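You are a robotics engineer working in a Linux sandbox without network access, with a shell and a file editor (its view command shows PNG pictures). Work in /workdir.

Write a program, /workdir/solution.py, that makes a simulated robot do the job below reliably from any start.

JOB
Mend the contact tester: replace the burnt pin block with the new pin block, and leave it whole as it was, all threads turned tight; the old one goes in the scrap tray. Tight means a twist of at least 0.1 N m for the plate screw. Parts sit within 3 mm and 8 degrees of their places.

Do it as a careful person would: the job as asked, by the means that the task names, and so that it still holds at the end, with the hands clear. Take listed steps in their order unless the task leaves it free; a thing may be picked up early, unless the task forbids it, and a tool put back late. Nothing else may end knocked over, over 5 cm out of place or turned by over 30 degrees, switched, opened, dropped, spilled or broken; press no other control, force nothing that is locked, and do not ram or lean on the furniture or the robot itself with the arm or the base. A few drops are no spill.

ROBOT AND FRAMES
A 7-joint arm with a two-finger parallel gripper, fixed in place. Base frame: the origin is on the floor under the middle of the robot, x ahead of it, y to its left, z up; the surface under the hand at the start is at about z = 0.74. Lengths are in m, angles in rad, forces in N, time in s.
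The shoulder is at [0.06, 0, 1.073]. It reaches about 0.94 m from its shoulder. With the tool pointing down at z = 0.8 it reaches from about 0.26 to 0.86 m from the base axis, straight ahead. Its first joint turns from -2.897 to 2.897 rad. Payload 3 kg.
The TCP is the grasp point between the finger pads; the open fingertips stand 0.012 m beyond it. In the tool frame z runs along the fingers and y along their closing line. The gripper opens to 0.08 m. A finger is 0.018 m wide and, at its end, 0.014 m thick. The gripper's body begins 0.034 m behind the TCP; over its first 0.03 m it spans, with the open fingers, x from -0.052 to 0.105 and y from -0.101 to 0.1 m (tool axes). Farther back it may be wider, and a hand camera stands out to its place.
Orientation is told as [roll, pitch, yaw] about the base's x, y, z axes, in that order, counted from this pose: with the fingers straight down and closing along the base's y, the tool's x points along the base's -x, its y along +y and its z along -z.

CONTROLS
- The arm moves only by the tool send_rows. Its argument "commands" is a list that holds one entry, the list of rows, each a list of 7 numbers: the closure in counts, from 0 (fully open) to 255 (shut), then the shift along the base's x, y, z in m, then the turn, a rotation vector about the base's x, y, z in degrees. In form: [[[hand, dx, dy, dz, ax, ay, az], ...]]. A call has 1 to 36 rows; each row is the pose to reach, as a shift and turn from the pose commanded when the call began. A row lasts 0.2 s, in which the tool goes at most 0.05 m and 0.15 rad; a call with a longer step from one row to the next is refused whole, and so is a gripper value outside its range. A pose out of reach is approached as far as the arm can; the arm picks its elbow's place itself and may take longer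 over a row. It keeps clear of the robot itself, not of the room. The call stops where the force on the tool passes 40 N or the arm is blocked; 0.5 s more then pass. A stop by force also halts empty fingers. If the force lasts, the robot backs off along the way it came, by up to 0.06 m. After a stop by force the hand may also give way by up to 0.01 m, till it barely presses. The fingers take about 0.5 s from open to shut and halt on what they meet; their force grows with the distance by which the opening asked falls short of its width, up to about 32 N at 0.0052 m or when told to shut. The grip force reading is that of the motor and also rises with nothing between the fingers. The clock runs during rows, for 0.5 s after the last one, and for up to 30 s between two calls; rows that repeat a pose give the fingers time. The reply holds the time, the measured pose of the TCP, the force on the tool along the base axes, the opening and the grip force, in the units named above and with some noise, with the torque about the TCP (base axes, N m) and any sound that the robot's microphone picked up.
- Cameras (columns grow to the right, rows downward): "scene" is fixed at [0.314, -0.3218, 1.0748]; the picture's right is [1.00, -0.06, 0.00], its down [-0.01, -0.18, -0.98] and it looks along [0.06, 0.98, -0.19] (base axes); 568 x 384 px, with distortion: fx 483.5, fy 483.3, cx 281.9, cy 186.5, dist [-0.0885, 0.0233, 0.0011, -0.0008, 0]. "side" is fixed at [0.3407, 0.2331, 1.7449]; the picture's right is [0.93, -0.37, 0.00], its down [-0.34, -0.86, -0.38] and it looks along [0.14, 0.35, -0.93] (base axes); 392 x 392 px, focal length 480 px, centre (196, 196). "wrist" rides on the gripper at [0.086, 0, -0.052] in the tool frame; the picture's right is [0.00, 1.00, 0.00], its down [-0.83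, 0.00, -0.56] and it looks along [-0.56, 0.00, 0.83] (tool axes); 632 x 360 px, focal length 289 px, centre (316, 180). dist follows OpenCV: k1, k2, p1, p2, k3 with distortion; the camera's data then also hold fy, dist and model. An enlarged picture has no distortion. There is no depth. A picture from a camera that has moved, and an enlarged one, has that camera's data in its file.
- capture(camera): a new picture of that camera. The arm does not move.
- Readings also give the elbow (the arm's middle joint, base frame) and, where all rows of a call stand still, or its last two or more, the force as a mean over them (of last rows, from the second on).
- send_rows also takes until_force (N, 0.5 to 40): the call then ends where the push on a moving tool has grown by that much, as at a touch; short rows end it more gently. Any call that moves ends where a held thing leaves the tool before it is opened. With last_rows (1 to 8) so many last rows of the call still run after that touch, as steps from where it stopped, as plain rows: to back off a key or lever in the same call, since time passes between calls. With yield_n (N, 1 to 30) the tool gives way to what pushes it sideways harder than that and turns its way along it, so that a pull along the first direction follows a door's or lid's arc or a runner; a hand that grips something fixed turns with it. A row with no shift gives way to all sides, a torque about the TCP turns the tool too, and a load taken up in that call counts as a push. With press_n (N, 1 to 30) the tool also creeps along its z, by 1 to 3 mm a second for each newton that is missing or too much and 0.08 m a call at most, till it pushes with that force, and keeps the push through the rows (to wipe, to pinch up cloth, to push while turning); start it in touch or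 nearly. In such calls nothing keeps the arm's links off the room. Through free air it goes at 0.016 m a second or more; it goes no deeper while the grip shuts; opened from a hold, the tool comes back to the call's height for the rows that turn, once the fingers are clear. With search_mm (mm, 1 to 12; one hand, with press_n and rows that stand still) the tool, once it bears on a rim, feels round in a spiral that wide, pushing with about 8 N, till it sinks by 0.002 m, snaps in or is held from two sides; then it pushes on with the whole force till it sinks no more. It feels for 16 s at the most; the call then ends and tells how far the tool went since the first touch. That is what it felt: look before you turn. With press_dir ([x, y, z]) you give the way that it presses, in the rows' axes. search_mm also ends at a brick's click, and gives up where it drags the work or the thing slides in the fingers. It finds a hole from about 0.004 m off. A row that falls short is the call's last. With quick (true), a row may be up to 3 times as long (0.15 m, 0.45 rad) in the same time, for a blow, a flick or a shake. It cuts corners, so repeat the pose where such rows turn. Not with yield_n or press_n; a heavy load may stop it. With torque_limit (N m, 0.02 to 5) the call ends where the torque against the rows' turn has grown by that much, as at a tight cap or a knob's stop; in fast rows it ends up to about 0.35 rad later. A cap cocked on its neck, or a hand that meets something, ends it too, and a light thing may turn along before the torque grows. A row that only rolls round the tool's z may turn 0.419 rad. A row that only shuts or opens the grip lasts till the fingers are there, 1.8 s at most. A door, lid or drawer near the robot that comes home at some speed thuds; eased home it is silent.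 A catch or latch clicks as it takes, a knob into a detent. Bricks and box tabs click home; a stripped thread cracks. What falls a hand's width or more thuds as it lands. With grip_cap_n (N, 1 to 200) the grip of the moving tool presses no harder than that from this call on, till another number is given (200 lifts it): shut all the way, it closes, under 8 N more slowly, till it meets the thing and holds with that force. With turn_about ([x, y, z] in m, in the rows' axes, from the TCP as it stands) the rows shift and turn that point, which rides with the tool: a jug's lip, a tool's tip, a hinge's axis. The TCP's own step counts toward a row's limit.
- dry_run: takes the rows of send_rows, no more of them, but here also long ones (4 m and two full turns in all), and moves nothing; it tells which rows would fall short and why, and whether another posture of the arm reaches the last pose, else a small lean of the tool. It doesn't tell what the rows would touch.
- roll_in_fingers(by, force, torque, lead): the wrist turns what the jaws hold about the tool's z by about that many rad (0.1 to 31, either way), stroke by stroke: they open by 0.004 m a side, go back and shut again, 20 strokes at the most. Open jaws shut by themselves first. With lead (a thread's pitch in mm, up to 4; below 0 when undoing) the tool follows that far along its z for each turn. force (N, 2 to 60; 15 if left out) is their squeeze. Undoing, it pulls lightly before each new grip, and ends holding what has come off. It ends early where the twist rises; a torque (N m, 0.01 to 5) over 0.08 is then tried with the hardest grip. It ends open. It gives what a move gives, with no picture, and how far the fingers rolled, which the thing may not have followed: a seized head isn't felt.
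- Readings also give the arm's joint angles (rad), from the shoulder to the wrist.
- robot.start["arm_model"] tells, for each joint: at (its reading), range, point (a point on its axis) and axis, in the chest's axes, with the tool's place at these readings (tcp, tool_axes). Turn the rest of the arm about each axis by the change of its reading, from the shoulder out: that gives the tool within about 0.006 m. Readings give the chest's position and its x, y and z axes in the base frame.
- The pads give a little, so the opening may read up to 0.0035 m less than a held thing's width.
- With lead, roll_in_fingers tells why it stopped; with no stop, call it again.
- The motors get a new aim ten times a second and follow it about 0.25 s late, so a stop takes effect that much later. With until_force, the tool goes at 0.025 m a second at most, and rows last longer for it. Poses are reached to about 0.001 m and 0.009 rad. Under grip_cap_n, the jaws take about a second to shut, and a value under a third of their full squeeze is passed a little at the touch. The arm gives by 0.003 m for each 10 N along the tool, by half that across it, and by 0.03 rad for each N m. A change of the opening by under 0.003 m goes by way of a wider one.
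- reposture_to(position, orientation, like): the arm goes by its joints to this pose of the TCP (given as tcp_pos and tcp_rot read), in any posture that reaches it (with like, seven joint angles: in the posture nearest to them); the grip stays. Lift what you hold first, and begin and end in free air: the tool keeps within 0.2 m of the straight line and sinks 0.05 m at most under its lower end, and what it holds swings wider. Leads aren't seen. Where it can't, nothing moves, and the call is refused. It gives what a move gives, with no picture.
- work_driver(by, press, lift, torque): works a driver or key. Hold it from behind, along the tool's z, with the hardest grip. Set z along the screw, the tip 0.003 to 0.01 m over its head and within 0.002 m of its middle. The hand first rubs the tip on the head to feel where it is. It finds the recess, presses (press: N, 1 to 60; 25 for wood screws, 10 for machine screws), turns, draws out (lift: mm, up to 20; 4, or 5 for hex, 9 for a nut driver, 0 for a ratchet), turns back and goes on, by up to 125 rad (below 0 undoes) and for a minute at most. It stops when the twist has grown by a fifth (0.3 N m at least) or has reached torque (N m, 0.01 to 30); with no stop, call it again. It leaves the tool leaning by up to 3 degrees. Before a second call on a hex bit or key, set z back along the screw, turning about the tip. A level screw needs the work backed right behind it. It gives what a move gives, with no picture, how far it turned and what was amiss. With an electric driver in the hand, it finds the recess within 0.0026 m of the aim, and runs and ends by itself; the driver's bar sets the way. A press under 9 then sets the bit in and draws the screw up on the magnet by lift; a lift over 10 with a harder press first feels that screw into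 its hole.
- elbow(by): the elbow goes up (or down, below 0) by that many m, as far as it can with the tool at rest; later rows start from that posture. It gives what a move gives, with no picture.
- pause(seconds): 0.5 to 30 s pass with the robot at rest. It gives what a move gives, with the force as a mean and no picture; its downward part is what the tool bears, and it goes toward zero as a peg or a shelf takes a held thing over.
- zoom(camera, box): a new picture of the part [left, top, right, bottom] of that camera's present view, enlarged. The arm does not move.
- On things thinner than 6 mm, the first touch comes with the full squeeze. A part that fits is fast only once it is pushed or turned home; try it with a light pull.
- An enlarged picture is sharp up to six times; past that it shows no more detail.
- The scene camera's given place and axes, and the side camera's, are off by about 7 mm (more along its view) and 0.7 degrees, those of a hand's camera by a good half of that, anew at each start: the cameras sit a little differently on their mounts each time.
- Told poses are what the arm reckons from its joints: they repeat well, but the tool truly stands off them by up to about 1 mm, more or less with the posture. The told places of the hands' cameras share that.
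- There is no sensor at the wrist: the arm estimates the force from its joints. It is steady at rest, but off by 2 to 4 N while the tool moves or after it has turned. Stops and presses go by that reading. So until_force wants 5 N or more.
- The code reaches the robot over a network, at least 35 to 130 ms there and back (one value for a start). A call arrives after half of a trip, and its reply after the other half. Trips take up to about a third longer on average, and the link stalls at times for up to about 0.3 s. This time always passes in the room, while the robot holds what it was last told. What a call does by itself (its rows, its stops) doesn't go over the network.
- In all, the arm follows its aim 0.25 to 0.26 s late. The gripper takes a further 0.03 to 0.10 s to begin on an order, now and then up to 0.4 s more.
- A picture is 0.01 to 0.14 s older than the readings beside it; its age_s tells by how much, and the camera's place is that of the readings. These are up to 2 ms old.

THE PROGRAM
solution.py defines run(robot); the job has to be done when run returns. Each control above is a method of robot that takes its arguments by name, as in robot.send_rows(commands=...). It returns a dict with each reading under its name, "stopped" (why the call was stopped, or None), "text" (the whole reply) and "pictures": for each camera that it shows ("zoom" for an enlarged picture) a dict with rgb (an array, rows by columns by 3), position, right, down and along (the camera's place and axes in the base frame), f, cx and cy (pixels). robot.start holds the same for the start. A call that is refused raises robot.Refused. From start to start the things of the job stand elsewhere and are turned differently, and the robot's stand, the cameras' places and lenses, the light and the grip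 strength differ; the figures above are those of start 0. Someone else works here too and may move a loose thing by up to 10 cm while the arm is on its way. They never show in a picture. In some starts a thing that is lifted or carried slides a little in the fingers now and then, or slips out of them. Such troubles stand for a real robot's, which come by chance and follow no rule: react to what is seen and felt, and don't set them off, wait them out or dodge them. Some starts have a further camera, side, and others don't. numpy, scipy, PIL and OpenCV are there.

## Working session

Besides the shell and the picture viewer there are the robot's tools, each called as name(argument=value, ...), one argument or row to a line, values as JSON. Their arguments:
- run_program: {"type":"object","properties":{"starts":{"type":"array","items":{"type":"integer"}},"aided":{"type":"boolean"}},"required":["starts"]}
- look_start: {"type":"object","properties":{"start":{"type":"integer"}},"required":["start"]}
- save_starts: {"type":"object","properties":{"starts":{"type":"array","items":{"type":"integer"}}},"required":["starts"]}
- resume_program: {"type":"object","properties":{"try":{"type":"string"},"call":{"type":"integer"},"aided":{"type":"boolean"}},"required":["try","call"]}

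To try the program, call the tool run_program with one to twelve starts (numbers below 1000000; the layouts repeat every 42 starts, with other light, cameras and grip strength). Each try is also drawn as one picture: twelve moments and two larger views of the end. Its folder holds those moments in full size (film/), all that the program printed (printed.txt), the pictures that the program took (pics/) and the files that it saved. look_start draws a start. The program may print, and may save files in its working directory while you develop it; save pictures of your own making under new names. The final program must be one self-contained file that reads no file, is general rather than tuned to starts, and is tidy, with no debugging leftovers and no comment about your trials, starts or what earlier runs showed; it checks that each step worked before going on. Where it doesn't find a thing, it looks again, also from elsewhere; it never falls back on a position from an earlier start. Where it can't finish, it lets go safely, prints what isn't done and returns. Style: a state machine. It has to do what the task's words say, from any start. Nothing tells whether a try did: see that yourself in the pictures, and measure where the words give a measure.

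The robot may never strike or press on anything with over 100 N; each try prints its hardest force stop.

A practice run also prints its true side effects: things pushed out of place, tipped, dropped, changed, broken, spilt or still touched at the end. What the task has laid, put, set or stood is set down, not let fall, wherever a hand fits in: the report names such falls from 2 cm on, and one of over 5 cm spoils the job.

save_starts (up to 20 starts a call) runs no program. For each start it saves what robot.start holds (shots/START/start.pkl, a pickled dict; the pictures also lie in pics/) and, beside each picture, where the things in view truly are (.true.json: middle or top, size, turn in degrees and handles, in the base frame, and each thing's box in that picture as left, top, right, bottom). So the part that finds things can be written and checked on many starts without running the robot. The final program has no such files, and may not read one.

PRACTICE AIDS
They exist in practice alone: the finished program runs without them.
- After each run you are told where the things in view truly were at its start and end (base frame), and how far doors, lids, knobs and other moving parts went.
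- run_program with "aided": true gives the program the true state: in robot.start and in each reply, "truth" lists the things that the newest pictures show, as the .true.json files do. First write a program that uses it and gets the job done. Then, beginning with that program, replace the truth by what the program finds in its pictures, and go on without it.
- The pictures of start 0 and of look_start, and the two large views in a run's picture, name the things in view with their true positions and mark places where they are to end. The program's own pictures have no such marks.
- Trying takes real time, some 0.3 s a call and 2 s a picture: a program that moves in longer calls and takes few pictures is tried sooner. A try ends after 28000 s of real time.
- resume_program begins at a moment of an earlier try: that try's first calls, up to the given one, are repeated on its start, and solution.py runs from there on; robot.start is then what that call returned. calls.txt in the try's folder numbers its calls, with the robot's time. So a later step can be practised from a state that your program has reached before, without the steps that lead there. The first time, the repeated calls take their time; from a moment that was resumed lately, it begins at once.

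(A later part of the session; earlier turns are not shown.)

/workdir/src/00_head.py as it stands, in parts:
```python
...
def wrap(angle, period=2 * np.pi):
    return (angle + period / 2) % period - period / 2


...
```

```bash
    def passable(self, waypoints, opening):
        """Whether a route is clear; near its ends it may be as tight as they are."""
        ends = [(place_of(end), self.leeway(end, opening) - 1.5 * MM) for end in (waypoints[0], waypoints[-1])]
        poses = []
        for start, end in zip(waypoints, waypoints[1:]):
            count = steps_between(start, end, 12 * MM, 6 * DEG)
            poses += between(start, end, np.arange(1, count + 1) / count)
        return all(map(in_reach, poses[2:])) and all(
            self.leeway(pose, opening) > min(self.MARGIN, *(leeway + 0.1 * norm((place_of(pose) - place)[:2])
                                                            for place, leeway in ends))
            for pose in poses)

    def travel(self, goal, gap=None):
        """Goes to a pose by the shortest clear route; an empty hand arrives opened to the gap."""
        arm = self.arm
        if gap is not None:
            arm.gap = min(arm.gap, gap)
        opening = arm.opening if arm.held else arm.gap
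        if arm.miss(goal) > 0.6 * MM:
            route = next((route for route in self.routes(goal) if self.passable([arm.pose, *route], opening)), None)
            if route is None or self.leeway(goal, opening) < -0.5 * MM:
                raise Setback("there is no clear way for the hand")
            arm.follow(route, 0.1 if arm.held else 0.18)
        if gap is not None and gap > arm.gap:
            arm.grip(gap)

    def routes(self, goal):
        yield [goal]
        start = self.arm.pose
        for height, back in sorted(product((0, 0.025, 0.05, 0.09, 0.14, 0.2, 0.27), (0, 0.04, 0.1, 0.2)), key=sum):
            top = max(start[2, 3], goal[2, 3]) + height
            corners = [drawn_in(raised(end, top - end[2, 3]), back) for end in (start, goal)
                       if back or top > end[2, 3]]
            yield [*corners, goal]

    def vantage(self, pose, opening):
        """A pose to look from: the one given, drawn in and raised as far as it needs."""
        for back, height in sorted(product(np.arange(0, 0.2, 0.015), np.arange(0, 0.2, 0.03)), key=sum):
            moved = drawn_in(raised(pose, height), back)
            if in_reach(moved, 8 * MM) and self.leeway(moved, opening) > self.MARGIN:
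                return moved
        raise Setback("there is no place to look from")


E
cat > src/65_lookout.py <<'E'
# ---------------------------------------------------------------- looking for things

NARROW = 2 * MM
# Places to look from, in the bench's frame: x, y, z, the yaw and the pitch, and the fingers' gap.
FRONT = (-0.2, 0, 0.43, 0, 10, WIDEST)
BACK = (-0.14, 0, 0.43, 0, 30, NARROW)
OVERVIEWS = (BACK, FRONT, (0, -0.1, 0.38, 90, 25, NARROW), (-0.16, 0.25, 0.38, 0, 22, NARROW),
             (-0.18, -0.25, 0.4, 0, 22, NARROW), (0, 0.12, 0.38, -75, 25, NARROW))


class Lookout:
    """Takes the camera to where it can see what is needed."""

    def __init__(self, scene, arm, eye, pilot):
        self.scene, self.arm, self.eye, self.pilot = scene, arm, eye, pilot

    def go(self, pose, gap):
        held = self.arm.held
        self.pilot.travel(self.pilot.vantage(pose, self.arm.opening if held else gap), None if held else gap)

    def overview(self, x, y, z, yaw, pitch, gap):
        self.go(self.scene.bench @ camera_pose((x, y, z), yaw * DEG, pitch * DEG), gap)
        return self.eye.wide()

    def face(self, place, yaw, pitch, distance):
        """Points the camera at a place."""
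        pose = camera_pose(place, yaw, pitch)
        sight = camera_pose(place, yaw, pitch - 4 * DEG) @ CAMERA
        self.go(shift(*-distance * sight[:3, 2]) @ pose, WIDEST)

    def confirm(self, thing, pose):
        """Takes a close look at where a thing should be. Tells whether it is there."""
        view = self.eye.close(thing.box(20 * MM, pose))
        found = self.scene.refind(view, thing, pose)
        if found.support > SURE:
            thing.pose = found.pose
        return found.support > SURE

    def spot(self, thing, view):
        return any(self.confirm(thing, found.pose) for found in self.scene.find(view, thing)[:2])

    def search(self, thing):
        """Looks for a thing from here, then from one place after another."""
        thing.lose()
        if not (self.spot(thing, self.eye.wide())
                or any(self.spot(thing, self.overview(*place)) for place in OVERVIEWS)):
            raise Setback(f"the {thing.name} is not to be seen")

    def still_there(self, thing):
        """Locates a thing anew. Tells whether it was about where it was thought to be."""
        before = thing.pose
        if before is None or not self.confirm(thing, before):
            self.search(thing)
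        if before is None:
            return False
        turned = yaw_of(thing.pose @ inv(before))
        alike = thing.pose @ turn(z=wrap(turned, thing.period) - turned)
        if norm(thing.box(0, alike) - thing.box(0, before)).max() > 8 * MM:
            return False
        thing.pose = alike
        return True

    def check_hold(self):
        """Measures how the held thing sits in the fingers."""
        arm, thing = self.arm, self.arm.held
        view = self.eye.close(thing.box(12 * MM))
        freedom, screens = slack(1, 0.2, 1, 0.2, 1.5, 0.2), self.scene.bodies(thing)
        near = fit([view], thing.shape, thing.pose, freedom, screens, arm.pose)
        pitches = spread(21 * DEG, np.clip(2 * MM / thing.shape.radius, DEG, 3 * DEG))
        offsets = grid(12 * MM, 12 * MM, MM)[:, [0, 2, 1]] @ arm.pose[:3, :3].T
        found = best_of([Fit(view.support(thing.shape, near, screens) + 0.06, near), self.scene.best_fit(
            view, thing, [arm.pose @ turn(y=pitch) @ arm.hold for pitch in pitches], offsets, MM, freedom, arm.pose)])
        if found.support > LIKELY:
            arm.hold, thing.pose = inv(arm.pose) @ found.pose, found.pose

    def free_spots(self, thing):
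        """Goals on bare table, near where the thing is now."""
        scene = self.scene
        view = self.overview(*FRONT)
        taken = scene.clutter(view) | (norm(chroma(view.rgb) - view.tint) > 0.15)
        ground = grid(*(thing.shape.high[:2] + 25 * MM), 4 * MM)
        places = apply(scene.bench, grid(0.08, 0.3, 0.02) - [0.19, 0, 0])
        spots = []
        for place in sorted(places, key=lambda place: norm(place - place_of(thing.pose))):
            pose = flat(*place[:2], TABLE, yaw_of(scene.base.pose))
            pixels = view.project(apply(pose, ground))
            if view.shows(pixels).all() and not taken[view.index(pixels)].any() and scene.has_room(thing, pose, 0.045):
                spots.append((0.05 * len(spots), pose))
                if len(spots) == 4:
                    break
        if not spots:
            raise Setback(f"there is no free place for the {thing.name}")
        return spots

    def screw_lift(self, side):
        """How far a screw's head stands above the nest plate, or None if it is not seen."""
        scene = self.scene
        seat = scene.base.pose @ shift(side * POST_X * MM, 0, SCREW_Z * MM)
        screw = Thing("plate screw", SCREW, period=1)
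        for yaw in (0, 30 * DEG):
            self.face(place_of(seat), yaw_of(scene.bench) + yaw, 60 * DEG, 0.16)
            view = self.eye.close(screw.box(15 * MM, seat))
            offsets = np.outer(np.arange(-1, 9, 0.25), [0, 0, MM])
            found = scene.best_fit(view, screw, [seat], offsets, 0.25 * MM, slack(0.15, 0.15, 1))
            if found.support > LIKELY:
                return found.pose[2, 3] - seat[2, 3]
        raise Setback("a plate screw is not to be seen")


E
cat > src/70_handler.py <<'E'
# ---------------------------------------------------------------- picking and placing

class Handler:
    """Takes things up and sets them down. Goals are (cost, pose) pairs; the cheapest is preferred."""

    def __init__(self, scene, arm, pilot, lookout):
        self.scene, self.arm, self.pilot, self.lookout = scene, arm, pilot, lookout
        self.width = None

    def take(self, thing, goals):
        """Picks a thing up in a way that suits one of the goals."""
        if thing.pose is None:
            self.lookout.search(thing)
        for _ in range(4):
            grasp, width, opening = self.pilot.choose_grasp(thing, goals)
            self.pilot.travel(raised(thing.pose @ grasp, HOVER), opening)
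            if self.lookout.still_there(thing):
                self.close_on(thing, grasp, width, opening)
                self.lift(HOVER)
                return
        raise Setback(f"the {thing.name} does not stay in one place")

    def close_on(self, thing, grasp, width, opening):
        arm, target = self.arm, thing.pose @ grasp
        self.pilot.travel(raised(target, HOVER), opening)
        if not (arm.feel(raised(target, 0.03), creep=0) and arm.feel(target)) and arm.miss(target) > 2.5 * MM:
            raise Setback(f"the fingers met something on their way to the {thing.name}")
        arm.grip(width - 7 * MM)
        if not width - 4 * MM < arm.opening < width + 2 * MM:
            arm.grip(opening)
            raise Setback(f"the fingers did not close on the {thing.name}")
        error = inv(arm.pose) @ target
        arm.held, self.width = thing, width
        arm.hold = shift(error[0, 3], 0, error[2, 3]) @ turn(y=rotvec(error)[1]) @ inv(grasp)

    def lift(self, height):
        arm, top = self.arm, raised(self.arm.pose, height)
        if not (arm.feel(raised(arm.pose, 4 * MM), 12) and arm.feel(top, 12, creep=0)):
            raise Setback("something holds the hand down")

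    def bring(self, site, goals):
        """Carries the held thing to over one of the goals, which are given in the site's frame."""
        arm = self.arm
        for _ in range(4):
            frame = np.eye(4) if site is None else site.pose
            _, index, opening = self.pilot.choose_goal(arm.held, inv(arm.hold), self.width,
                                                       [(cost, frame @ goal) for cost, goal in goals])
            if index is None:
                raise Setback(f"the hand cannot bring the {arm.held.name} to its place")
            self.pilot.travel(raised(frame @ goals[index][1] @ inv(arm.hold), HOVER))
            if site in (None, self.scene.base):
                return frame @ goals[index][1], opening
            if self.lookout.still_there(site):
                return site.pose @ goals[index][1], opening
        raise Setback(f"the {site.name} does not stay in one place")

    def lower(self, goal, depth):
        """Lowers the held thing to a goal; over the last depth it slides onto or into something."""
        arm = self.arm
        for x, y in [(0, 0), (1.5, 0), (-1.5, 0), (0, 1.5), (0, -1.5)]:
            self.lookout.check_hold()
            hand = goal @ inv(arm.hold)
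            hand = shift(*apply(turn(z=hand_yaw(hand)), [x * MM, y * MM, 0])) @ hand
            above = raised(hand, depth + 4 * MM)
            self.pilot.travel(raised(hand, max(arm.pose[2, 3], above[2, 3]) - hand[2, 3]))
            if arm.feel(above, creep=0):
                arm.settle(above)
                arm.feel(raised(hand, -1.2 * MM), 8, creep=depth + 8 * MM)
                if arm.held.pose[2, 3] - goal[2, 3] < 1.2 * MM:
                    return
            self.lift(max(above[2, 3] - arm.pose[2, 3], 0) + 6 * MM)
        raise Setback(f"the {arm.held.name} does not go down to its place")

    def let_go(self, opening):
        self.arm.held = None
        self.arm.grip(opening)
        self.lift(HOVER)

    def move(self, thing, site, goals, depth=0.0):
        """Moves a thing to one of the goals and sees that it lies there."""
        if site is not None and site.pose is None:
            self.lookout.search(site)
        if self.arm.held is not thing:
            self.take(thing, [(cost, goal if site is None else site.pose @ goal) for cost, goal in goals])
        goal, opening = self.bring(site, goals)
        self.lower(goal, depth)
        self.let_go(opening)
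        thing.pose = goal
        if not self.lookout.still_there(thing):
            raise Setback(f"the {thing.name} is not where it was set down")


E
cat > src/80_driver.py <<'E'
# ---------------------------------------------------------------- the electric driver

class Screwdriver:
    """Works the electric driver, which runs while it is pressed down.

    A bar through its nose sets the way it turns: with the red end pushed in it undoes, with the
    green end pushed in it drives in. The green end points along the driver's x.
    """

    TOUCH, RUN = 5, 12
    TIGHT = 0.2
    RECESS = 2.6 * MM
    DEPTH = (RACK_TOP - RACK_FLOOR) * MM

    def __init__(self, scene, arm, eye, pilot, lookout, handler):
        self.scene, self.arm, self.eye = scene, arm, eye
        self.pilot, self.lookout, self.handler = pilot, lookout, handler
        self.thing = scene.driver
        self.bar_out = None

    def upright(self, yaw):
        return flat(*apply(self.scene.rack.pose, (0, 0, RACK_FLOOR * MM)), yaw)

    def outward(self):
        """The yaw, square to the rack, at which the red end faces the robot."""
        rack = self.scene.rack.pose
        return bearing_of(place_of(rack)) + wrap(yaw_of(rack) - bearing_of(place_of(rack)), np.pi / 2)

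    def locate(self):
        """Measures how the driver stands in its rack, and which end of its bar stands out."""
        scene, thing, views = self.scene, self.thing, []
        for yaw in (30 * DEG, -30 * DEG):
            self.lookout.face(apply(thing.pose, (0, 0, 0.125)), self.outward() + yaw, 58 * DEG, 0.25)
            views.append(self.eye.wide())
        rack = best_of(scene.refind(view, scene.rack, scene.rack.pose) for view in views)
        if rack.support < SURE:
            raise Setback("the driver rack is not where it was")
        scene.rack.pose = fit(views, RACK, rack.pose, ON_TABLE, scene.bodies(scene.rack))
        pivot = shift(*apply(scene.rack.pose, (0, 0, 0.04)))
        freedom = slack(1.5, 1.5, 0.3, 2, 2, 4)
        poses = [pivot @ turn(*lean) @ inv(pivot) @ self.upright(yaw_of(thing.pose))
                 for lean in grid(5 * DEG, 5 * DEG, DEG)]
        found = scene.best_fit(views[-1], thing, poses, np.zeros((1, 3)), 3 * MM, freedom, pivot)
        if found.support < LIKELY:
            raise Setback("the electric driver is not in its rack")
        thing.pose = fit(views, DRIVER, found.pose, freedom, scene.bodies(thing), pivot, (12, 8, 5, 3, 2))
        self.read_bar(views)

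    def read_bar(self, views):
        thing = self.thing
        away = thing.pose @ turn(z=np.pi / 2 * round(wrap(self.outward() - yaw_of(thing.pose)) / (np.pi / 2)))
        self.bar_out = None
        if abs(wrap(yaw_of(away) - self.outward())) > 15 * DEG:
            return
        inner, outer = (np.median([chroma(view.rgb[view.index(view.project(apply(away, (-x * MM, y * MM, BAR_Z * MM))))])
                                   for view, y in product(views, (-1, 0, 1))], axis=0)[0] - self.eye.tint[0]
                        for x in (BAR_IN - 1, BAR_OUT - 1))
        if abs(inner) > 0.35:
            near, far = ("red", "green") if inner > 0 else ("green", "red")
            thing.pose = away if near == "red" else away @ turn(z=np.pi)
            self.bar_out = near if outer / inner > 0.65 else far

    def in_rack(self, yaw):
        """Goals in the rack; the nearer to the yaw, the cheaper."""
        return [(8 * abs(short), self.upright(yaw + short)) for short in sorted(spread(np.pi, 7.5 * DEG), key=abs)]

    def grip(self, goals):
        grasp, width, opening = self.pilot.choose_grasp(self.thing, goals)
        self.handler.close_on(self.thing, grasp, width, opening + 10 * MM)

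    def best_stand(self, yaw):
        goals = self.in_rack(yaw)
        index = self.pilot.choose_goal(self.thing, inv(self.arm.hold), self.handler.width, goals)[1]
        if index is None:
            raise Setback("the hand cannot stand the electric driver in its rack")
        return goals[index][1]

    def set_down(self, yaw):
        """With the shaft in the rack, turns the driver toward a yaw as far as it can and lets go."""
        arm, goal = self.arm, self.best_stand(yaw)
        for pose in (self.upright(yaw_of(self.thing.pose)), goal):
            if not arm.feel(raised(pose, 6 * MM) @ inv(arm.hold), 12, creep=0):
                raise Setback("the electric driver catches in its rack")
        arm.feel(raised(goal, -0.5 * MM) @ inv(arm.hold), 8, creep=7 * MM)
        self.handler.let_go(WIDEST)

    def turn_to(self, yaw):
        """Turns the driver in its rack, in as many strokes as the arm's reach calls for."""
        for _ in range(6):
            self.locate()
            if abs(wrap(yaw_of(self.thing.pose) - yaw)) < 9 * DEG:
                return
            self.grip(self.in_rack(yaw))
            self.set_down(yaw)
        raise Setback("the electric driver does not stay turned in its rack")

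    def push_in(self, colour):
        """Pushes one end of the bar in with the shut fingers."""
        for reach in (31, 29, 29, None):
            self.turn_to(self.outward() + (colour == "green") * np.pi)
            if self.bar_out not in (colour, None):
                return
            if reach is None:
                raise Setback(f"the {colour} end of the driver's bar does not go in")
            yaw = yaw_of(self.thing.pose) + (colour == "green") * np.pi
            frame = self.upright(yaw)
            _, y, z = apply(inv(frame) @ self.thing.pose, (0, 0, (BAR_Z - 1) * MM))
            away, near, home = (frame @ hand_pose((-x * MM, y, z), 0, 55 * DEG) for x in (75, 56, reach))
            self.pilot.travel(away, 0.0)
            self.arm.settle(near)
            self.arm.feel(home, 8, creep=12 * MM)
            self.arm.follow([away], 0.05)

    def over_screw(self, side):
        """Goals with the tip on the head of a tight screw."""
        head = apply(self.scene.base.pose, (side * POST_X * MM, 0, (SCREW_Z + SCREW_HEAD) * MM))
        return [(0.0, flat(*head, yaw)) for yaw in self.outward() + spread(np.pi, 15 * DEG)]

    def take(self):
        if self.arm.held is not self.thing:
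            self.grip([(0.0, raised(self.thing.pose, 0.02))])
        if not self.arm.feel(raised(self.upright(yaw_of(self.thing.pose)), 6 * MM) @ inv(self.arm.hold), 12):
            raise Setback("the electric driver catches in its rack")
        self.handler.lift(self.DEPTH + 8 * MM)

    def stow(self, yaw):
        arm = self.arm
        goal = self.upright(yaw_of(self.thing.pose) + wrap(self.outward() - hand_yaw(arm.pose)))
        self.pilot.travel(raised(goal, self.DEPTH + 14 * MM) @ inv(arm.hold))
        self.handler.lower(raised(goal, self.DEPTH - 15 * MM), 15 * MM)
        self.set_down(yaw)

    def engage(self, side, attempt):
        """Sets the bit on a screw; later attempts try round the first. Gives the tight head's top."""
        arm, goals = self.arm, self.over_screw(side)
        index = self.pilot.choose_goal(self.thing, inv(arm.hold), self.handler.width, goals)[1]
        if index is None:
            raise Setback("the electric driver does not reach the screw")
        x, y = [(0, 0), (2, 0), (-2, 0), (0, 1.5), (0, -1.5), (4, 0), (-4, 0)][attempt % 7]
        goal = goals[index][1] @ shift(x * MM, y * MM)
        self.pilot.travel(raised(goal, 0.025) @ inv(arm.hold))
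        self.lookout.check_hold()
        arm.settle(raised(goal, (SCREW_TRAVEL + 4) * MM) @ inv(arm.hold))
        return goal

    def tip_height(self, goal):
        """How far the screw's head stands up, if the bit is in its recess."""
        return self.thing.pose[2, 3] - goal[2, 3] + self.RECESS

    def undo(self, side, attempt):
        arm, goal = self.arm, self.engage(side, attempt)
        arm.feel(raised(goal, 1 * MM) @ inv(arm.hold), 8, creep=10 * MM)
        arm.press(self.TOUCH, 6)
        heights = [self.tip_height(goal)]
        while len(heights) < 12 and (len(heights) < 3 or abs(heights[-1] - heights[-2]) > 0.15 * MM):
            arm.press(self.RUN, 5)
            heights.append(self.tip_height(goal))
        self.handler.lift(6 * MM)
        arm.follow([drawn_in(raised(arm.pose, 2 * MM), 12 * MM)], 0.02)
        self.handler.lift(15 * MM)
        if heights[-1] < (SCREW_TRAVEL - 2) * MM:
            raise Setback("the screw did not come up")

    def tighten(self, side, attempt):
        arm, goal = self.arm, self.engage(side, attempt)
        arm.feel(raised(goal, (SCREW_TRAVEL + 1) * MM) @ inv(arm.hold), 8, creep=10 * MM)
        arm.press(self.TOUCH, 6)
        for _ in range(40):
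            if not arm.press(self.RUN, 2):
                break
        height = self.tip_height(goal)
        self.handler.lift(25 * MM)
        if height > 2.5 * MM:
            raise Setback("the screw did not go down")


E
cat > src/90_job.py <<'E'
# ---------------------------------------------------------------- the job

class State(Enum):
    """The job's states, in their order. Each is run by the method of Job that bears its name."""

    FIND_TESTER = "find the tester"
    MAP_TABLE = "find the tools and the tray"
    CALIBRATE = "measure the tester closely"
    FIND_NEW_BLOCK = "find the new pin block"
    SET_TO_UNDO = "set the driver to undo"
    UNDO_SCREWS = "undo the plate screws"
    STOW_DRIVER = "stand the driver in its rack"
    CHECK_LOOSE = "see that the screws are loose"
    SET_TO_DRIVE = "set the driver to drive in"
    TAKE_APART = "take off the nest plate, the spacers and the keeper plate"
    SCRAP_BURNT_BLOCK = "put the burnt pin block in the scrap tray"
    PUT_TOGETHER = "fit the new pin block, the keeper plate, the spacers and the nest plate"
    TIGHTEN_SCREWS = "tighten the plate screws"
    RETURN_DRIVER = "put the driver back as it stood"
    INSPECT = "inspect the work"
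    DONE = "done"


class Job:
    """The state machine. A state gives the next one; after a setback it is entered again."""

    TRIES = 6
    SIDES = (1, -1)

    def __init__(self, robot):
        self.robot = robot
        self.scene = scene = Scene()
        self.arm = arm = Arm(robot)
        self.eye = Eye(robot, arm)
        self.pilot = Pilot(scene, arm)
        self.lookout = Lookout(scene, arm, self.eye, self.pilot)
        self.handler = Handler(scene, arm, self.pilot, self.lookout)
        self.driver = Screwdriver(scene, arm, self.eye, self.pilot, self.lookout, self.handler)
        self.views = []
        self.driver_yaw = None
        self.setbacks = 0
        self.to_undo, self.to_tighten = list(self.SIDES), list(self.SIDES)
        self.to_remove = [scene.nest, *scene.spacers, scene.keeper]
        self.to_fit = [scene.fresh, scene.keeper, *scene.spacers, scene.nest]

    def run(self):
        state = State.FIND_TESTER
        while state is not State.DONE and self.setbacks < self.TRIES:
            try:
                if self.setbacks:
                    self.back_off()
                state, self.setbacks = getattr(self, state.name.lower())(), 0
            except (Setback, self.robot.Refused) as trouble:
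                print(f"Trying to {state.value}: {trouble}.")
                self.setbacks += 1
        if state is State.DONE:
            print("The contact tester is mended.")
        else:
            self.give_up(state)

    def back_off(self):
        if self.pilot.leeway(self.arm.pose, self.arm.opening) < 3 * MM:
            self.arm.feel(raised(self.arm.pose, HOVER), 12, creep=0)

    def give_up(self, state):
        states = list(State)
        print("Not done:", "; ".join(left.value for left in states[states.index(state):-1]) + ".")

    def align(self, view, reaches):
        """Fits the tester and the camera's mount to all the pictures so far."""
        self.views.append(view)
        self.scene.set_tester(fit(self.views, WHOLE_TESTER, self.scene.base.pose, slack(20, 20, 3, 0, 0, 5),
                                  reaches=reaches, mount=slack(5, 5, 5, 0.6, 0.6, 0.6)))
        self.eye.mount = inv(view.told) @ view.pose

    # The states

    def find_tester(self):
        tester = Thing("tester", WHOLE_TESTER, "blue", core=(0, 0, SCREW_Z))
        for bearing in np.array([45, 0, 90, -45, -90]) * DEG + self.setbacks * 8 * DEG:
            place = SHOULDER + [0.45 * np.cos(bearing), 0.45 * np.sin(bearing), 0.11]
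            self.lookout.go(camera_pose(place, bearing, 28 * DEG), WIDEST)
            view = self.eye.wide()
            found = best_of(self.scene.find(view, tester, slack(10, 10, 8, 0, 0, 6)))
            if found.support > SURE:
                self.scene.set_tester(found.pose)
                self.views = [view]
                return State.MAP_TABLE
        raise Setback("the tester is not to be seen")

    def map_table(self):
        scene = self.scene
        front = self.lookout.overview(*FRONT)
        self.align(front, (12, 8, 5, 3, 2))
        bare = front.project(apply(scene.bench, grid(0.1, 0.3, 0.02) - [0.2, 0, 0]))
        self.eye.tint = chroma(np.median(front.rgb[front.index(bare)], axis=0))
        for place in OVERVIEWS:
            view = self.lookout.overview(*place)
            self.align(view, (12, 8, 5, 3, 2))
            if scene.rack.pose is None:
                scene.rack.pose = best_of(scene.find(view, Thing("rack", FULL_RACK, "red", core=(0, 0, 172)))).pose
            if scene.rack.pose is not None:
                scene.driver.pose = self.driver.upright(self.driver.outward())
                for thing in (scene.tray, scene.leaflet, scene.stand):
                    if thing.pose is None:
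                        thing.pose = best_of(scene.find(view, thing)).pose
                if scene.leaflet.pose is not None:
                    break
        if scene.rack.pose is None:
            raise Setback("the electric driver is not to be seen")
        return State.CALIBRATE

    def calibrate(self):
        scene = self.scene
        for yaw, pitch, distance in [(0, 59, 0.19), (-50, 34, 0.18), (0, 34, 0.16), (90, 15, 0.18), (125, 34, 0.19)]:
            middle = apply(scene.base.pose, (0, 0, POST_TOP * MM))
            self.lookout.face(middle, yaw_of(scene.bench) + yaw * DEG, pitch * DEG, distance)
            self.align(self.eye.close(scene.nest.box(10 * MM)), (24, 16, 10, 6, 3, 2))
        if np.median([view.support(WHOLE_TESTER, scene.base.pose, ()) for view in self.views]) < SURE:
            raise Setback("the pictures of the tester do not agree")
        return State.FIND_NEW_BLOCK

    def find_new_block(self):
        scene = self.scene
        view = self.lookout.overview(*BACK)
        for thing in (scene.rack, scene.leaflet, scene.stand):
            found = NO_FIT if thing.pose is None else scene.refind(view, thing, thing.pose)
            if found.support > LIKELY:
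                thing.pose = found.pose
        scene.driver.pose = self.driver.upright(self.driver.outward())
        self.lookout.still_there(scene.tray)
        self.lookout.search(scene.fresh)
        return State.SET_TO_UNDO

    def set_to_undo(self):
        if self.driver_yaw is None:
            self.driver.locate()
            self.driver_yaw = yaw_of(self.scene.driver.pose)
        self.driver.push_in("red")
        return State.UNDO_SCREWS

    def undo_screws(self):
        if self.arm.held is None:
            self.driver.take()
        self.driver.undo(self.to_undo[0], self.setbacks)
        self.to_undo.pop(0)
        return State.UNDO_SCREWS if self.to_undo else State.STOW_DRIVER

    def stow_driver(self):
        if self.arm.held:
            self.driver.stow(self.driver.outward() + np.pi)
        return State.CHECK_LOOSE

    def check_loose(self):
        self.to_undo = [side for side in self.SIDES if self.lookout.screw_lift(side) < (SCREW_TRAVEL - 1.5) * MM]
        return State.SET_TO_UNDO if self.to_undo else State.SET_TO_DRIVE

    def set_to_drive(self):
        self.driver.push_in("green")
        return State.TAKE_APART

    def take_apart(self):
        part = self.to_remove[0]
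        if part.pose is None:
            self.lookout.search(part)
        self.handler.move(part, None, self.lookout.free_spots(part))
        self.to_remove.pop(0)
        return State.TAKE_APART if self.to_remove else State.SCRAP_BURNT_BLOCK

    def scrap_burnt_block(self):
        goals = [(0.0, flat(0, 0, TRAY_FLOOR * MM, yaw * DEG)) for yaw in range(0, 360, 30)]
        self.handler.move(self.scene.burnt, self.scene.tray, goals)
        return State.PUT_TOGETHER

    def put_together(self):
        scene, part = self.scene, self.to_fit[0]
        seat = scene.seats[part]
        goals = [(0.0, seat @ turn(z=yaw)) for yaw in np.arange(0, 359 * DEG, max(part.period, 45 * DEG))]
        depth = 6 * MM if part is scene.fresh else (POST_TOP + 6 * (part is scene.nest)) * MM - seat[2, 3]
        self.handler.move(part, scene.base, goals, depth)
        self.to_fit.pop(0)
        return State.PUT_TOGETHER if self.to_fit else State.TIGHTEN_SCREWS

    def tighten_screws(self):
        if self.arm.held is None:
            self.driver.push_in("green")
            self.driver.take()
        self.driver.tighten(self.to_tighten[0], self.setbacks)
        self.to_tighten.pop(0)
        return State.TIGHTEN_SCREWS if self.to_tighten else State.RETURN_DRIVER

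    def return_driver(self):
        if self.arm.held:
            self.driver.stow(self.driver_yaw)
        self.driver.turn_to(self.driver_yaw)
        return State.INSPECT

    def inspect(self):
        self.to_tighten = [side for side in self.SIDES if self.lookout.screw_lift(side) > 1.5 * MM]
        if self.to_tighten:
            return State.TIGHTEN_SCREWS
        self.lookout.overview(*BACK)
        return State.DONE


def run(robot):
    Job(robot).run()
E
sed -i 's/^from functools import/from collections import namedtuple\nfrom enum import Enum\nfrom functools import/' src/00_head.py
sed -i 's/\[1 - creep \/ max(way, creep)\]/[1 - creep \/ max(way, creep, 1e-9)]/' src/20_hand.py
cat > dev/wrap.py <<'E'


# ======== dev wrapper
import time, pickle, traceback, os
np.set_printoptions(precision=1, suppress=True, linewidth=250)
_L = open('log.txt', 'w'); _J = [None]; _N = [0]; _T = [0]; _C = [0]; _TR = [None]
def _log(*a): print('%6.1f' % _T[0], *a, file=_L, flush=True)
def _rel(p):
    b = _J[0].scene.base.pose if _J[0] else None
    return p if b is None else inv(b) @ p
def _p(p):
    if p is None: return 'None'
    q = _rel(p); y = yaw_of(q); return '%s y%.1f l%s' % (place_of(q) / MM, y / DEG, rotvec(q @ turn(z=-y))[:2] / DEG)
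def _wrap(cls, name):
    def deco(f):
        old = getattr(cls, name); setattr(cls, name, lambda s, *a, **k: f(old, s, *a, **k))
    return deco
@_wrap(Arm, 'read')
def _(old, s, r):
    old(s, r); _T[0] = r['time_s']
    _log('   ', _p(s.pose @ DOWN), 'F', s.force, 'T%.2f o%.1f' % (s.twist, s.opening / MM), r.get('heard') or '', (s.stopped or '')[:150])
@_wrap(Arm, 'send')
def _(old, s, poses, **k):
    _log('  >', _p(poses[-1] @ DOWN), len(poses), k or '', 'gap%.0f' % (s.gap / MM))
    if _T[0] > LIMIT: raise SystemError('too long')
    return old(s, poses, **k)
class _R:
    def __init__(s, r): s.r = r
    def __getattr__(s, n): return getattr(s.r, n)
    def capture(s, **k): r = s.r.capture(**k); _TR[0] = r.get('truth'); return r
    def zoom(s, **k): r = s.r.zoom(**k); _TR[0] = r.get('truth'); return r
@_wrap(Eye, 'develop')
def _(old, s, pic):
    v = old(s, pic); _N[0] += 1; v.n = _N[0]; sc = _J[0].scene
    pickle.dump(dict(picture=pic, mount=s.mount, tint=s.tint, opening=s.arm.opening, truth=_TR[0], hold=s.arm.hold, held=s.arm.held and s.arm.held.name,
                     poses={t.name: t.pose for t in sc.things}), open('v%03d.pkl' % v.n, 'wb'))
    _log('PIC', v.n, 'f%.0f' % v.focal, 'bias', (place_of(s.arm.pose) - place_of(s.arm.told)) / MM); return v
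@_wrap(Scene, 'best_fit')
def _(old, s, v, th, *a, **k):
    f = old(s, v, th, *a, **k); _log('FIT', v.n, th.name, '%.2f' % f.support, _p(f.pose)); return f
@_wrap(Lookout, 'check_hold')
def _(old, s, *a):
    h = s.arm.hold; r = old(s, *a); d = s.arm.hold @ inv(h)
    _log('HOLD', s.arm.held.name, place_of(d) / MM, rotvec(d) / DEG, 'origin', (place_of(s.arm.hold) - place_of(h)) / MM); return r
def _trace(cls, name, show=lambda s, r: r):
    @_wrap(cls, name)
    def _(old, s, *a, **k):
        t = time.process_time(); r = old(s, *a, **k); _log(name.upper(), show(s, r), 'cpu%.1f' % (time.process_time() - t)); return r
_trace(Lookout, 'screw_lift')
_trace(Screwdriver, 'locate', lambda s, r: (_p(s.thing.pose), s.bar_out, _p(s.scene.rack.pose)))
_trace(Screwdriver, 'tip_height', lambda s, r: ('%.2f' % (r / MM), _p(s.thing.pose), s.arm.twist))
_trace(Pilot, 'choose_grasp', lambda s, r: (place_of(r[0]) / MM, yaw_of(r[0] @ DOWN) // DEG, tilt_of(r[0] @ DOWN) // DEG, r[1:]))
_trace(Handler, 'lower', lambda s, r: (s.arm.held.name, _p(s.arm.held.pose)))
for _s in list(State)[:-1]: _trace(Job, _s.name.lower(), lambda s, r: '=> STATE ' + r.name)
_si = Setback.__init__
def _init(s, *a): _log('SETBACK', *a); _si(s, *a)
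Setback.__init__ = _init
LIMIT = 2500
def run(robot):
    t = time.time(); _J[0] = j = Job(_R(robot))
    try: j.run()
    except Exception: print(traceback.format_exc()[-900:])
    print('sim %.0f real %.0f cpu %.0f pics %d' % (_T[0], time.time() - t, time.process_time(), _N[0]))
E
cat > build.sh <<'E'
#!/bin/bash
cd /workdir; cat src/*.py > solution.py; [ "$1" = final ] || cat dev/wrap.py $1 >> solution.py
cd /tmp && python -c "exec(open('/workdir/solution.py').read())" && echo built
E
chmod +x build.sh; ./build.sh
cat > dev/t4.py <<'E'
from lib import *
cal=pickle.load(open('cal.pkl','rb'));ims=[]
for name,d in sets():
    mount,T=cal[name]; v=mkview(d['front'],mount)
    S=Scene(); t=time.time()
    o=name
    for k in [k for k in ('s45','s0') if k in d]:
        s,p=best_of(S.find(mkview(d[k]),Thing('t',WHOLE_TESTER,'blue',core=(0,0,88)),slack(10,10,8,0,0,6)))
        o+=' tester %.2f %s'%(s,p is not None and six(inv(T)@p)[[0,1,5]].round())
    S.set_tester(T)
    pts=apply(T,[(x,y,0) for x in np.linspace(-.3,.3,20) for y in np.linspace(-.3,-.1,10)]); tint=chroma(np.median(v.rgb[v.index(v.project(pts))],0))
    vs=[mkview(d[k],mount,tint) for k in('back','front')]
    tr={t['name']:t for k in d if k!='T' for t in d[k]['truth'] if 'centre' in t}
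    for th,tn in((S.rack,None),(S.tray,'scrap tray'),(S.leaflet,'leaflet'),(S.stand,'screw stand'),(S.fresh,'new pin block')):
        r=S.find(vs[0],th if tn else Thing("rack", FULL_RACK, "red", core=(0, 0, 172)))
        s,th.pose=best_of(r)
        if not tn: S.driver.pose=raised(th.pose,.006); o+=str(six(inv(T)@th.pose)[[0,1,5]].round())
        o+=' |%s %s'%(th.name[-4:],np.array([a for a,b in r]))
        if tn and th.pose is not None: o+=str(((th.middle()-tr[tn]['centre'])[:2]/MM).round())+str(round(wrap(yaw_of(th.pose)-tr[tn]['yaw']*DEG,th.period)/DEG))
    print(o,round(time.time()-t,1))
E
cd dev; python t4.py
```

```text
built
38 tester 0.73 [-8.  1.  0.] tester 0.61 [-5.  3.  0.][203.  70.   0.] |rack [0.83] |tray [0.78][-3. -1.]0 |flet [0.75][-21.  -4.]0 |tand [0.7][ 2. -1.]0 |lock [0.69 0.45][-0. -2.]-2 5.0
0 tester 0.72 [-2. -3.  0.][203.  70.   0.] |rack [0.86] |tray [0.75][-2.  0.]-2 |flet [0.73][-20.  -9.]-1 |tand [0.9  0.57][-1.  1.]0 |lock [0.84 0.34][-1.  1.]-1 4.2
10 tester 0.66 [ 3.  3. -0.][203.  70.   0.] |rack [0.88] |tray [0.61][-13.  21.]-90 |flet [0.81][-17. -15.]0 |tand [0.71 0.55][-1.  1.]1 |lock [0.76 0.5 ][-2.  1.]0 7.8
18 tester 0.64 [2. 0. 0.][203.  70.   0.] |rack [0.81] |tray [0.87][1. 1.]-1 |flet [0.71][-14. -14.]1 |tand [0.75 0.33][1. 2.]1 |lock [0.59 0.31][1. 1.]1 5.0
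25 tester 0.71 [ 7.  0. -0.][203.  70.   0.] |rack [0.9] |tray [0.81][-0. -1.]0 |flet [0.51 0.43][-9. -5.]1 |tand [0.82 0.38 0.33][-1.  1.]0 |lock [0.71][-0.  1.]1 6.2
34 tester 0.71 [ 1. 11. -0.][203.  70.   0.] |rack [0.83 0.43] |tray [0.76][-0. -0.]-1 |flet [0.72][-14. -15.]-1 |tand [0.78][1. 1.]0 |lock [0.9][1. 1.]-1 9.6
39 tester 0.69 [-1.  3.  1.][203.  70.   0.] |rack [0.89] |tray [0.83][-2. -3.]0 |flet [0.76][-15. -16.]0 |tand [0.67 0.46 0.41][-0. -1.]0 |lock [0.8][ 0. -0.]5 5.2
5 tester 0.75 [ 4. -4. -0.][203.  70.   0.] |rack [0.85] |tray [0.8][-1. -1.]0 |flet [0.75][-14. -17.]0 |tand [0.87 0.32][-0. -1.]1 |lock [0.8  0.32][ 0. -0.]1 4.9
7 tester 0.66 [-2. -0. -0.][203.  70.   0.] |rack [0.84 0.36] |tray [0.69][ 3. -3.]0 |flet [0.62][-15. -14.]0 |tand [0.82][ 1. -1.]-1 |lock [0.6][ 0. -0.]-1 4.7
```

run_program(
  starts=[37],
  aided=true,
)

```text
start 37: the program ran to its end; ended at 519 s after 258 calls; force stops 0; side effects: none; picture: runs/016_start37/film.png
truly, at the start (base frame, m): new pin block middle [0.346, 0.375, 0.758], turned -100.0 degrees; keeper plate middle [0.514, 0.436, 0.8], turned -45.0 degrees; brass spacer middle [0.463, 0.487, 0.811], turned -45.0 degrees; nest plate middle [0.514, 0.436, 0.831], turned -45.0 degrees; plate screw middle [0.463, 0.487, 0.822], turned -45.0 degrees; plate screw middle [0.565, 0.385, 0.822], turned -45.0 degrees; burnt pin block middle [0.531, 0.42, 0.798], turned -45.0 degrees; scrap tray top [0.613, 0.252, 0.744], turned -49.0 degrees; electric cross screwdriver middle [0.706, 0.342, 0.899], turned -45.0 degrees; scrap tray middle [0.613, 0.252, 0.752], turned -49.0 degrees; way bar (green end pushed in: it drives in; red: o middle [0.703, 0.339, 0.848], slid to 0.005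 (shut -0.005, open 0.005); electric cross screwdriver shaft middle [0.707, 0.342, 0.795], turned to 0.0 degrees (shut 0.0, open 360.0); cross screwdriver middle [0.768, 0.282, 0.841], turned -45.0 degrees; leaflet middle [0.586, 0.611, 0.873], turned -48.0 degrees
truly, at the end (base frame, m): new pin block middle [0.346, 0.375, 0.758], turned -100.0 degrees; keeper plate middle [0.323, 0.246, 0.744], turned -45.0 degrees; brass spacer middle [0.281, 0.515, 0.747], turned -46.0 degrees; brass spacer middle [0.337, 0.459, 0.747], turned -45.0 degrees; nest plate middle [0.45, 0.259, 0.752], turned -45.0 degrees; plate screw middle [0.4, 0.31, 0.75], turned 112.0 degrees; plate screw middle [0.501, 0.208, 0.75], turned 31.0 degrees; burnt pin block middle [0.531, 0.42, 0.798], turned -45.0 degrees; scrap tray top [0.613, 0.252, 0.744], turned -49.0 degrees; scrap tray middle [0.613, 0.252, 0.752], turned -49.0 degrees; leaflet middle [0.586, 0.611, 0.873], turned -48.0 degrees; electric cross screwdriver middle [0.708, 0.346, 0.899], turned 126.0 degrees; screw stand middle [0.397, 0.595, 0.749], turned -45.0 degrees; cross screwdriver middle [0.768, 0.282, 0.841], turned -45.0 degrees
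truly, parts that move: way bar (green end pushed in: it drives in; red: o slides from -5 (shut) to 5 (open) mm: 5 at the start, -5 to 5 on the way, 5 at the end; electric cross screwdriver shaft turns from 0 (shut) to 360 (open) degrees: 0 at the start, 0 to 9616.3 on the way, 9616.3 at the end
Trying to put the burnt pin block in the scrap tray: the fingers did not close on the burnt pin block.
Trying to put the burnt pin block in the scrap tray: the fingers did not close on the burnt pin block.
Trying to put the burnt pin block in the scrap tray: the fingers did not close on the burnt pin block.
Trying to put the burnt pin block in the scrap tray: the fingers did not close on the burnt pin block.
Trying to put the burnt pin block in the scrap tray: the fingers did not close on the burnt pin block.
Trying to put the burnt pin block in the scrap tray: the fingers did not close on the burnt pin block.
Not done: put the burnt pin block in the scrap tray; fit the new pin block, the keeper plate, the spacers and the nest plate; tighten the plate screws; put the driver back as it stood; inspect the work.
sim 519 real 446 cpu 28 pics 49
```

```bash
cd /workdir
grep -v '^ *[0-9.]*  ' runs/016_start37/log.txt | grep -v PIC | cut -c1-170 | head -110; grep -B7 -m1 SETBACK runs/016_start37/log.txt
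```

```text
 106.3 TIP_HEIGHT ('-0.55', '[72.8  0.4 88.9] y89.9 l[ 0.2 -0.2]', 0.0) cpu0.0
 107.8 TIP_HEIGHT ('0.56', '[73.   0.4 90. ] y89.9 l[-0.  -0.4]', -0.11) cpu0.0
 109.4 TIP_HEIGHT ('3.16', '[73.1  0.4 92.6] y89.9 l[ 0.1 -0.4]', -0.19) cpu0.0
 111.0 TIP_HEIGHT ('5.35', '[72.8  1.  94.8] y89.9 l[ 0.1 -0.4]', -0.07) cpu0.0
 112.6 TIP_HEIGHT ('5.55', '[73.   0.7 95. ] y89.9 l[ 0.2 -0.3]', -0.01) cpu0.0
 114.2 TIP_HEIGHT ('5.55', '[72.9  0.7 95. ] y89.9 l[ 0.1 -0.3]', 0.05) cpu0.0
 122.9 UNDO_SCREWS => STATE UNDO_SCREWS cpu0.7
 125.5 FIT 20 electric driver 0.70 [-72.7  -1.5 118.8] y105.3 l[-0.2  0. ]
 125.5 HOLD electric driver [0.2 0.2 0. ] [-0.2 -0.2  0. ] origin [-0.3  0.8  0. ]
 135.2 TIP_HEIGHT ('0.29', '[-72.4   0.5  89.7] y104.9 l[0.2 0.1]', -0.01) cpu0.0
 136.8 TIP_HEIGHT ('-0.01', '[-73.1   1.3  89.4] y104.9 l[0.2 0. ]', -0.04) cpu0.0
 138.4 TIP_HEIGHT ('2.69', '[-73.5   1.4  92.1] y104.9 l[0.4 0.2]', -0.1) cpu0.0
 140.0 TIP_HEIGHT ('4.99', '[-73.6   1.9  94.4] y104.9 l[0.3 0.2]', -0.17) cpu0.0
 141.5 TIP_HEIGHT ('5.38', '[-73.2   2.1  94.8] y104.9 l[0.4 0.1]', -0.17) cpu0.0
 143.1 TIP_HEIGHT ('5.49', '[-73.3   2.2  94.9] y104.9 l[0.5 0.1]', -0.16) cpu0.0
 151.8 UNDO_SCREWS => STATE STOW_DRIVER cpu1.1
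 156.6 FIT 21 electric driver 0.71 [203.7  69.8  83.7] y90.1 l[-0.3 -0.4]
 156.6 HOLD electric driver [ 0. -0. -0.] [0.2 0.3 0. ] origin [ 1.2 -0.6 -0. ]
 171.4 LOWER ('electric driver', '[202.9  70.6  54.1] y90.0 l[ 0.2 -0.1]') cpu0.4
 192.5 STOW_DRIVER => STATE CHECK_LOOSE cpu0.5
 199.8 FIT 22 plate screw 0.67 [72.1  0.  92.9] y0.0 l[0. 0.]
 199.8 SCREW_LIFT 0.004927428101333842 cpu0.2
 201.9 FIT 23 plate screw 0.52 [-72.2  -0.   93. ] y0.0 l[0. 0.]
 201.9 SCREW_LIFT 0.00503007886127238 cpu0.1
 201.9 CHECK_LOOSE => STATE SET_TO_DRIVE cpu0.3
 208.0 FIT 24 driver rack 0.91 [203.1  70.3   0. ] y-0.1 l[0. 0.]
 208.0 FIT 25 driver rack 0.89 [202.5  70.1  -0.4] y0.1 l[0. 0.]
 208.0 FIT 25 electric driver 0.86 [203.7  71.2   5.5] y-98.3 l[ 0.7 -1.1]
 208.0 LOCATE ('[203.   70.5   5.6] y-98.0 l[ 0.4 -0.8]', 'green', '[202.6  70.3  -0.3] y-0.0 l[0. 0.]') cpu0.9
 231.5 FIT 26 driver rack 0.93 [202.4  69.9   0. ] y-0.0 l[0. 0.]
 231.5 FIT 27 driver rack 0.88 [202.5  69.9  -0.3] y0.1 l[0. 0.]
 231.5 FIT 27 electric driver 0.90 [203.   68.9   5.6] y-98.6 l[-1.7 -0.5]
 231.5 LOCATE ('[202.5  68.7   5.7] y-98.6 l[-1.7 -0.4]', 'red', '[202.4  69.8  -0.1] y0.1 l[0. 0.]') cpu0.7
 231.5 SET_TO_DRIVE => STATE TAKE_APART cpu1.6
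 235.0 CHOOSE_GRASP (array([-6. , -0. , 13.5]), np.float64(179.0), np.float64(0.0), (0.058, 0.07200000000000001)) cpu0.0
 239.1 FIT 29 nest plate 0.70 [ 0.6  0.4 78.1] y0.1 l[0. 0.]
 257.9 FIT 30 nest plate 0.73 [  80.3 -170.4   60.2] y-0.4 l[-0.5 -0. ]
 257.9 HOLD nest plate [ 0.2 -0.2 -0. ] [-0.3 -0.   0.2] origin [ 0.2 -0.1 -0. ]
 271.4 LOWER ('nest plate', '[  79.9 -170.3    0.2] y0.1 l[-0.  -0.1]') cpu0.5
 280.2 FIT 31 nest plate 0.73 [  80.  -170.4    0.3] y0.1 l[0. 0.]
 280.2 TAKE_APART => STATE TAKE_APART cpu1.3
 285.5 CHOOSE_GRASP (array([ 0. ,  0. , 13.5]), np.float64(89.0), np.float64(0.0), (0.02, 0.034)) cpu0.0
 288.2 FIT 33 first spacer 0.54 [73.3 -0.2 64.6] y0.0 l[0. 0.]
 307.5 FIT 34 first spacer 0.84 [-140.8 -110.1   60.2] y-0.0 l[0.5 0.3]
 307.5 HOLD first spacer [ 0.6 -0.2 -0.4] [-0.1 -0.4  0. ] origin [ 0.6 -0.2 -0.4]
 319.3 LOWER ('first spacer', '[-140.2 -110.     0.5] y-0.0 l[-0.1 -0.4]') cpu0.4
 327.1 FIT 35 first spacer 0.79 [-141.  -110.4    1.1] y0.0 l[0. 0.]
 327.1 TAKE_APART => STATE TAKE_APART cpu0.9
 331.5 CHOOSE_GRASP (array([ 0. ,  0. , 13.5]), np.float64(134.0), np.float64(0.0), (0.02, 0.034)) cpu0.0
 334.3 FIT 37 second spacer 0.70 [-71.5  -0.3  64.6] y0.0 l[0. 0.]
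 352.9 FIT 38 second spacer 0.75 [-220.  -109.4   60.8] y-0.3 l[0.  0.3]
 352.9 HOLD second spacer [ 0.2 -0.2 -0.1] [-0.  -0.2  0. ] origin [ 0.2 -0.1 -0.1]
 364.7 LOWER ('second spacer', '[-220.  -109.8    0.8] y-0.1 l[-0.1 -0.1]') cpu0.3
 373.1 FIT 39 second spacer 0.90 [-219.7 -109.6    1.2] y0.0 l[0. 0.]
 373.1 TAKE_APART => STATE TAKE_APART cpu0.8
 377.8 CHOOSE_GRASP (array([-4. , -0. , 13.2]), np.float64(179.0), np.float64(0.0), (0.04, 0.054)) cpu0.0
 381.8 FIT 41 keeper plate 0.86 [-0.   0.3 55.8] y0.0 l[0. 0.]
 401.4 FIT 42 keeper plate 0.81 [  -0.8 -269.3   59.5] y-0.1 l[ 0.1 -0. ]
 401.4 HOLD keeper plate [ 0.1 -0.3 -0.2] [ 0.1 -0.1 -0. ] origin [ 0.1 -0.3 -0.2]
 413.4 LOWER ('keeper plate', '[  -0.5 -269.8   -0.1] y-0.1 l[-0.2  0.1]') cpu0.5
 421.2 FIT 43 keeper plate 0.95 [  -0.8 -270.    -0.5] y0.0 l[0. 0.]
 421.2 TAKE_APART => STATE SCRAP_BURNT_BLOCK cpu1.2
 421.2 CHOOSE_GRASP (array([ 0.,  0., 14.]), np.float64(179.0), np.float64(0.0), (0.036000000000000004, 0.05)) cpu0.5
 424.5 FIT 44 burnt pin block 0.65 [23.6  0.1 40. ] y-0.1 l[0. 0.]
 435.0 SETBACK the fingers did not close on the burnt pin block
 439.8 CHOOSE_GRASP (array([ 0.,  0., 14.]), np.float64(179.0), np.float64(0.0), (0.036000000000000004, 0.05)) cpu0.5
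 441.5 FIT 45 burnt pin block 0.67 [23.5  0.1 40.2] y-0.1 l[0. 0.]
 452.3 SETBACK the fingers did not close on the burnt pin block
 457.1 CHOOSE_GRASP (array([ 0.,  0., 14.]), np.float64(179.0), np.float64(0.0), (0.036000000000000004, 0.05)) cpu0.4
 458.7 FIT 46 burnt pin block 0.65 [23.6  0.1 40.3] y0.0 l[0. 0.]
 468.7 SETBACK the fingers did not close on the burnt pin block
 473.4 CHOOSE_GRASP (array([ 0.,  0., 14.]), np.float64(179.0), np.float64(0.0), (0.036000000000000004, 0.05)) cpu0.5
 475.1 FIT 47 burnt pin block 0.65 [23.5  0.1 40.3] y-0.1 l[0. 0.]
 485.5 SETBACK the fingers did not close on the burnt pin block
 490.3 CHOOSE_GRASP (array([ 0.,  0., 14.]), np.float64(179.0), np.float64(0.0), (0.036000000000000004, 0.05)) cpu0.4
 491.9 FIT 48 burnt pin block 0.60 [23.4  0.1 40.3] y0.2 l[0. 0.]
 502.7 SETBACK the fingers did not close on the burnt pin block
 507.7 CHOOSE_GRASP (array([ 0.,  0., 14.]), np.float64(179.0), np.float64(0.0), (0.036000000000000004, 0.05)) cpu0.4
 509.3 FIT 49 burnt pin block 0.60 [23.6  0.2 40.4] y0.0 l[0. 0.]
 519.1 SETBACK the fingers did not close on the burnt pin block
 429.1     [23.2  1.  84.4] y-180.0 l[-0.1 -0.1] F [-1.   0.2  1.1] T0.21 o49.6  
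 429.1   > [23.6  0.1 54. ] y179.9 l[0. 0.] 15 {'until_force': 10} gap50
 432.7     [23.4 -0.4 54.1] y-180.0 l[-0.1 -0.1] F [ 1.4 -0.7 -0.7] T-0.02 o49.6  
 432.7   > [23.4 -0.4 54.1] y-180.0 l[-0.1 -0.1] 2  gap29
 433.9     [23.4  0.2 54.1] y-180.0 l[-0.  -0.1] F [ 3.7  1.4 -0.9] T-0.03 o44.9  
 433.9   > [23.4  0.2 54.1] y-180.0 l[-0.  -0.1] 2  gap50
 435.0     [23.4  0.1 54. ] y179.8 l[-0.1 -0.1] F [ 1.4 -0.1 -1.3] T-0.17 o49.9  
 435.0 SETBACK the fingers did not close on the burnt pin block
```

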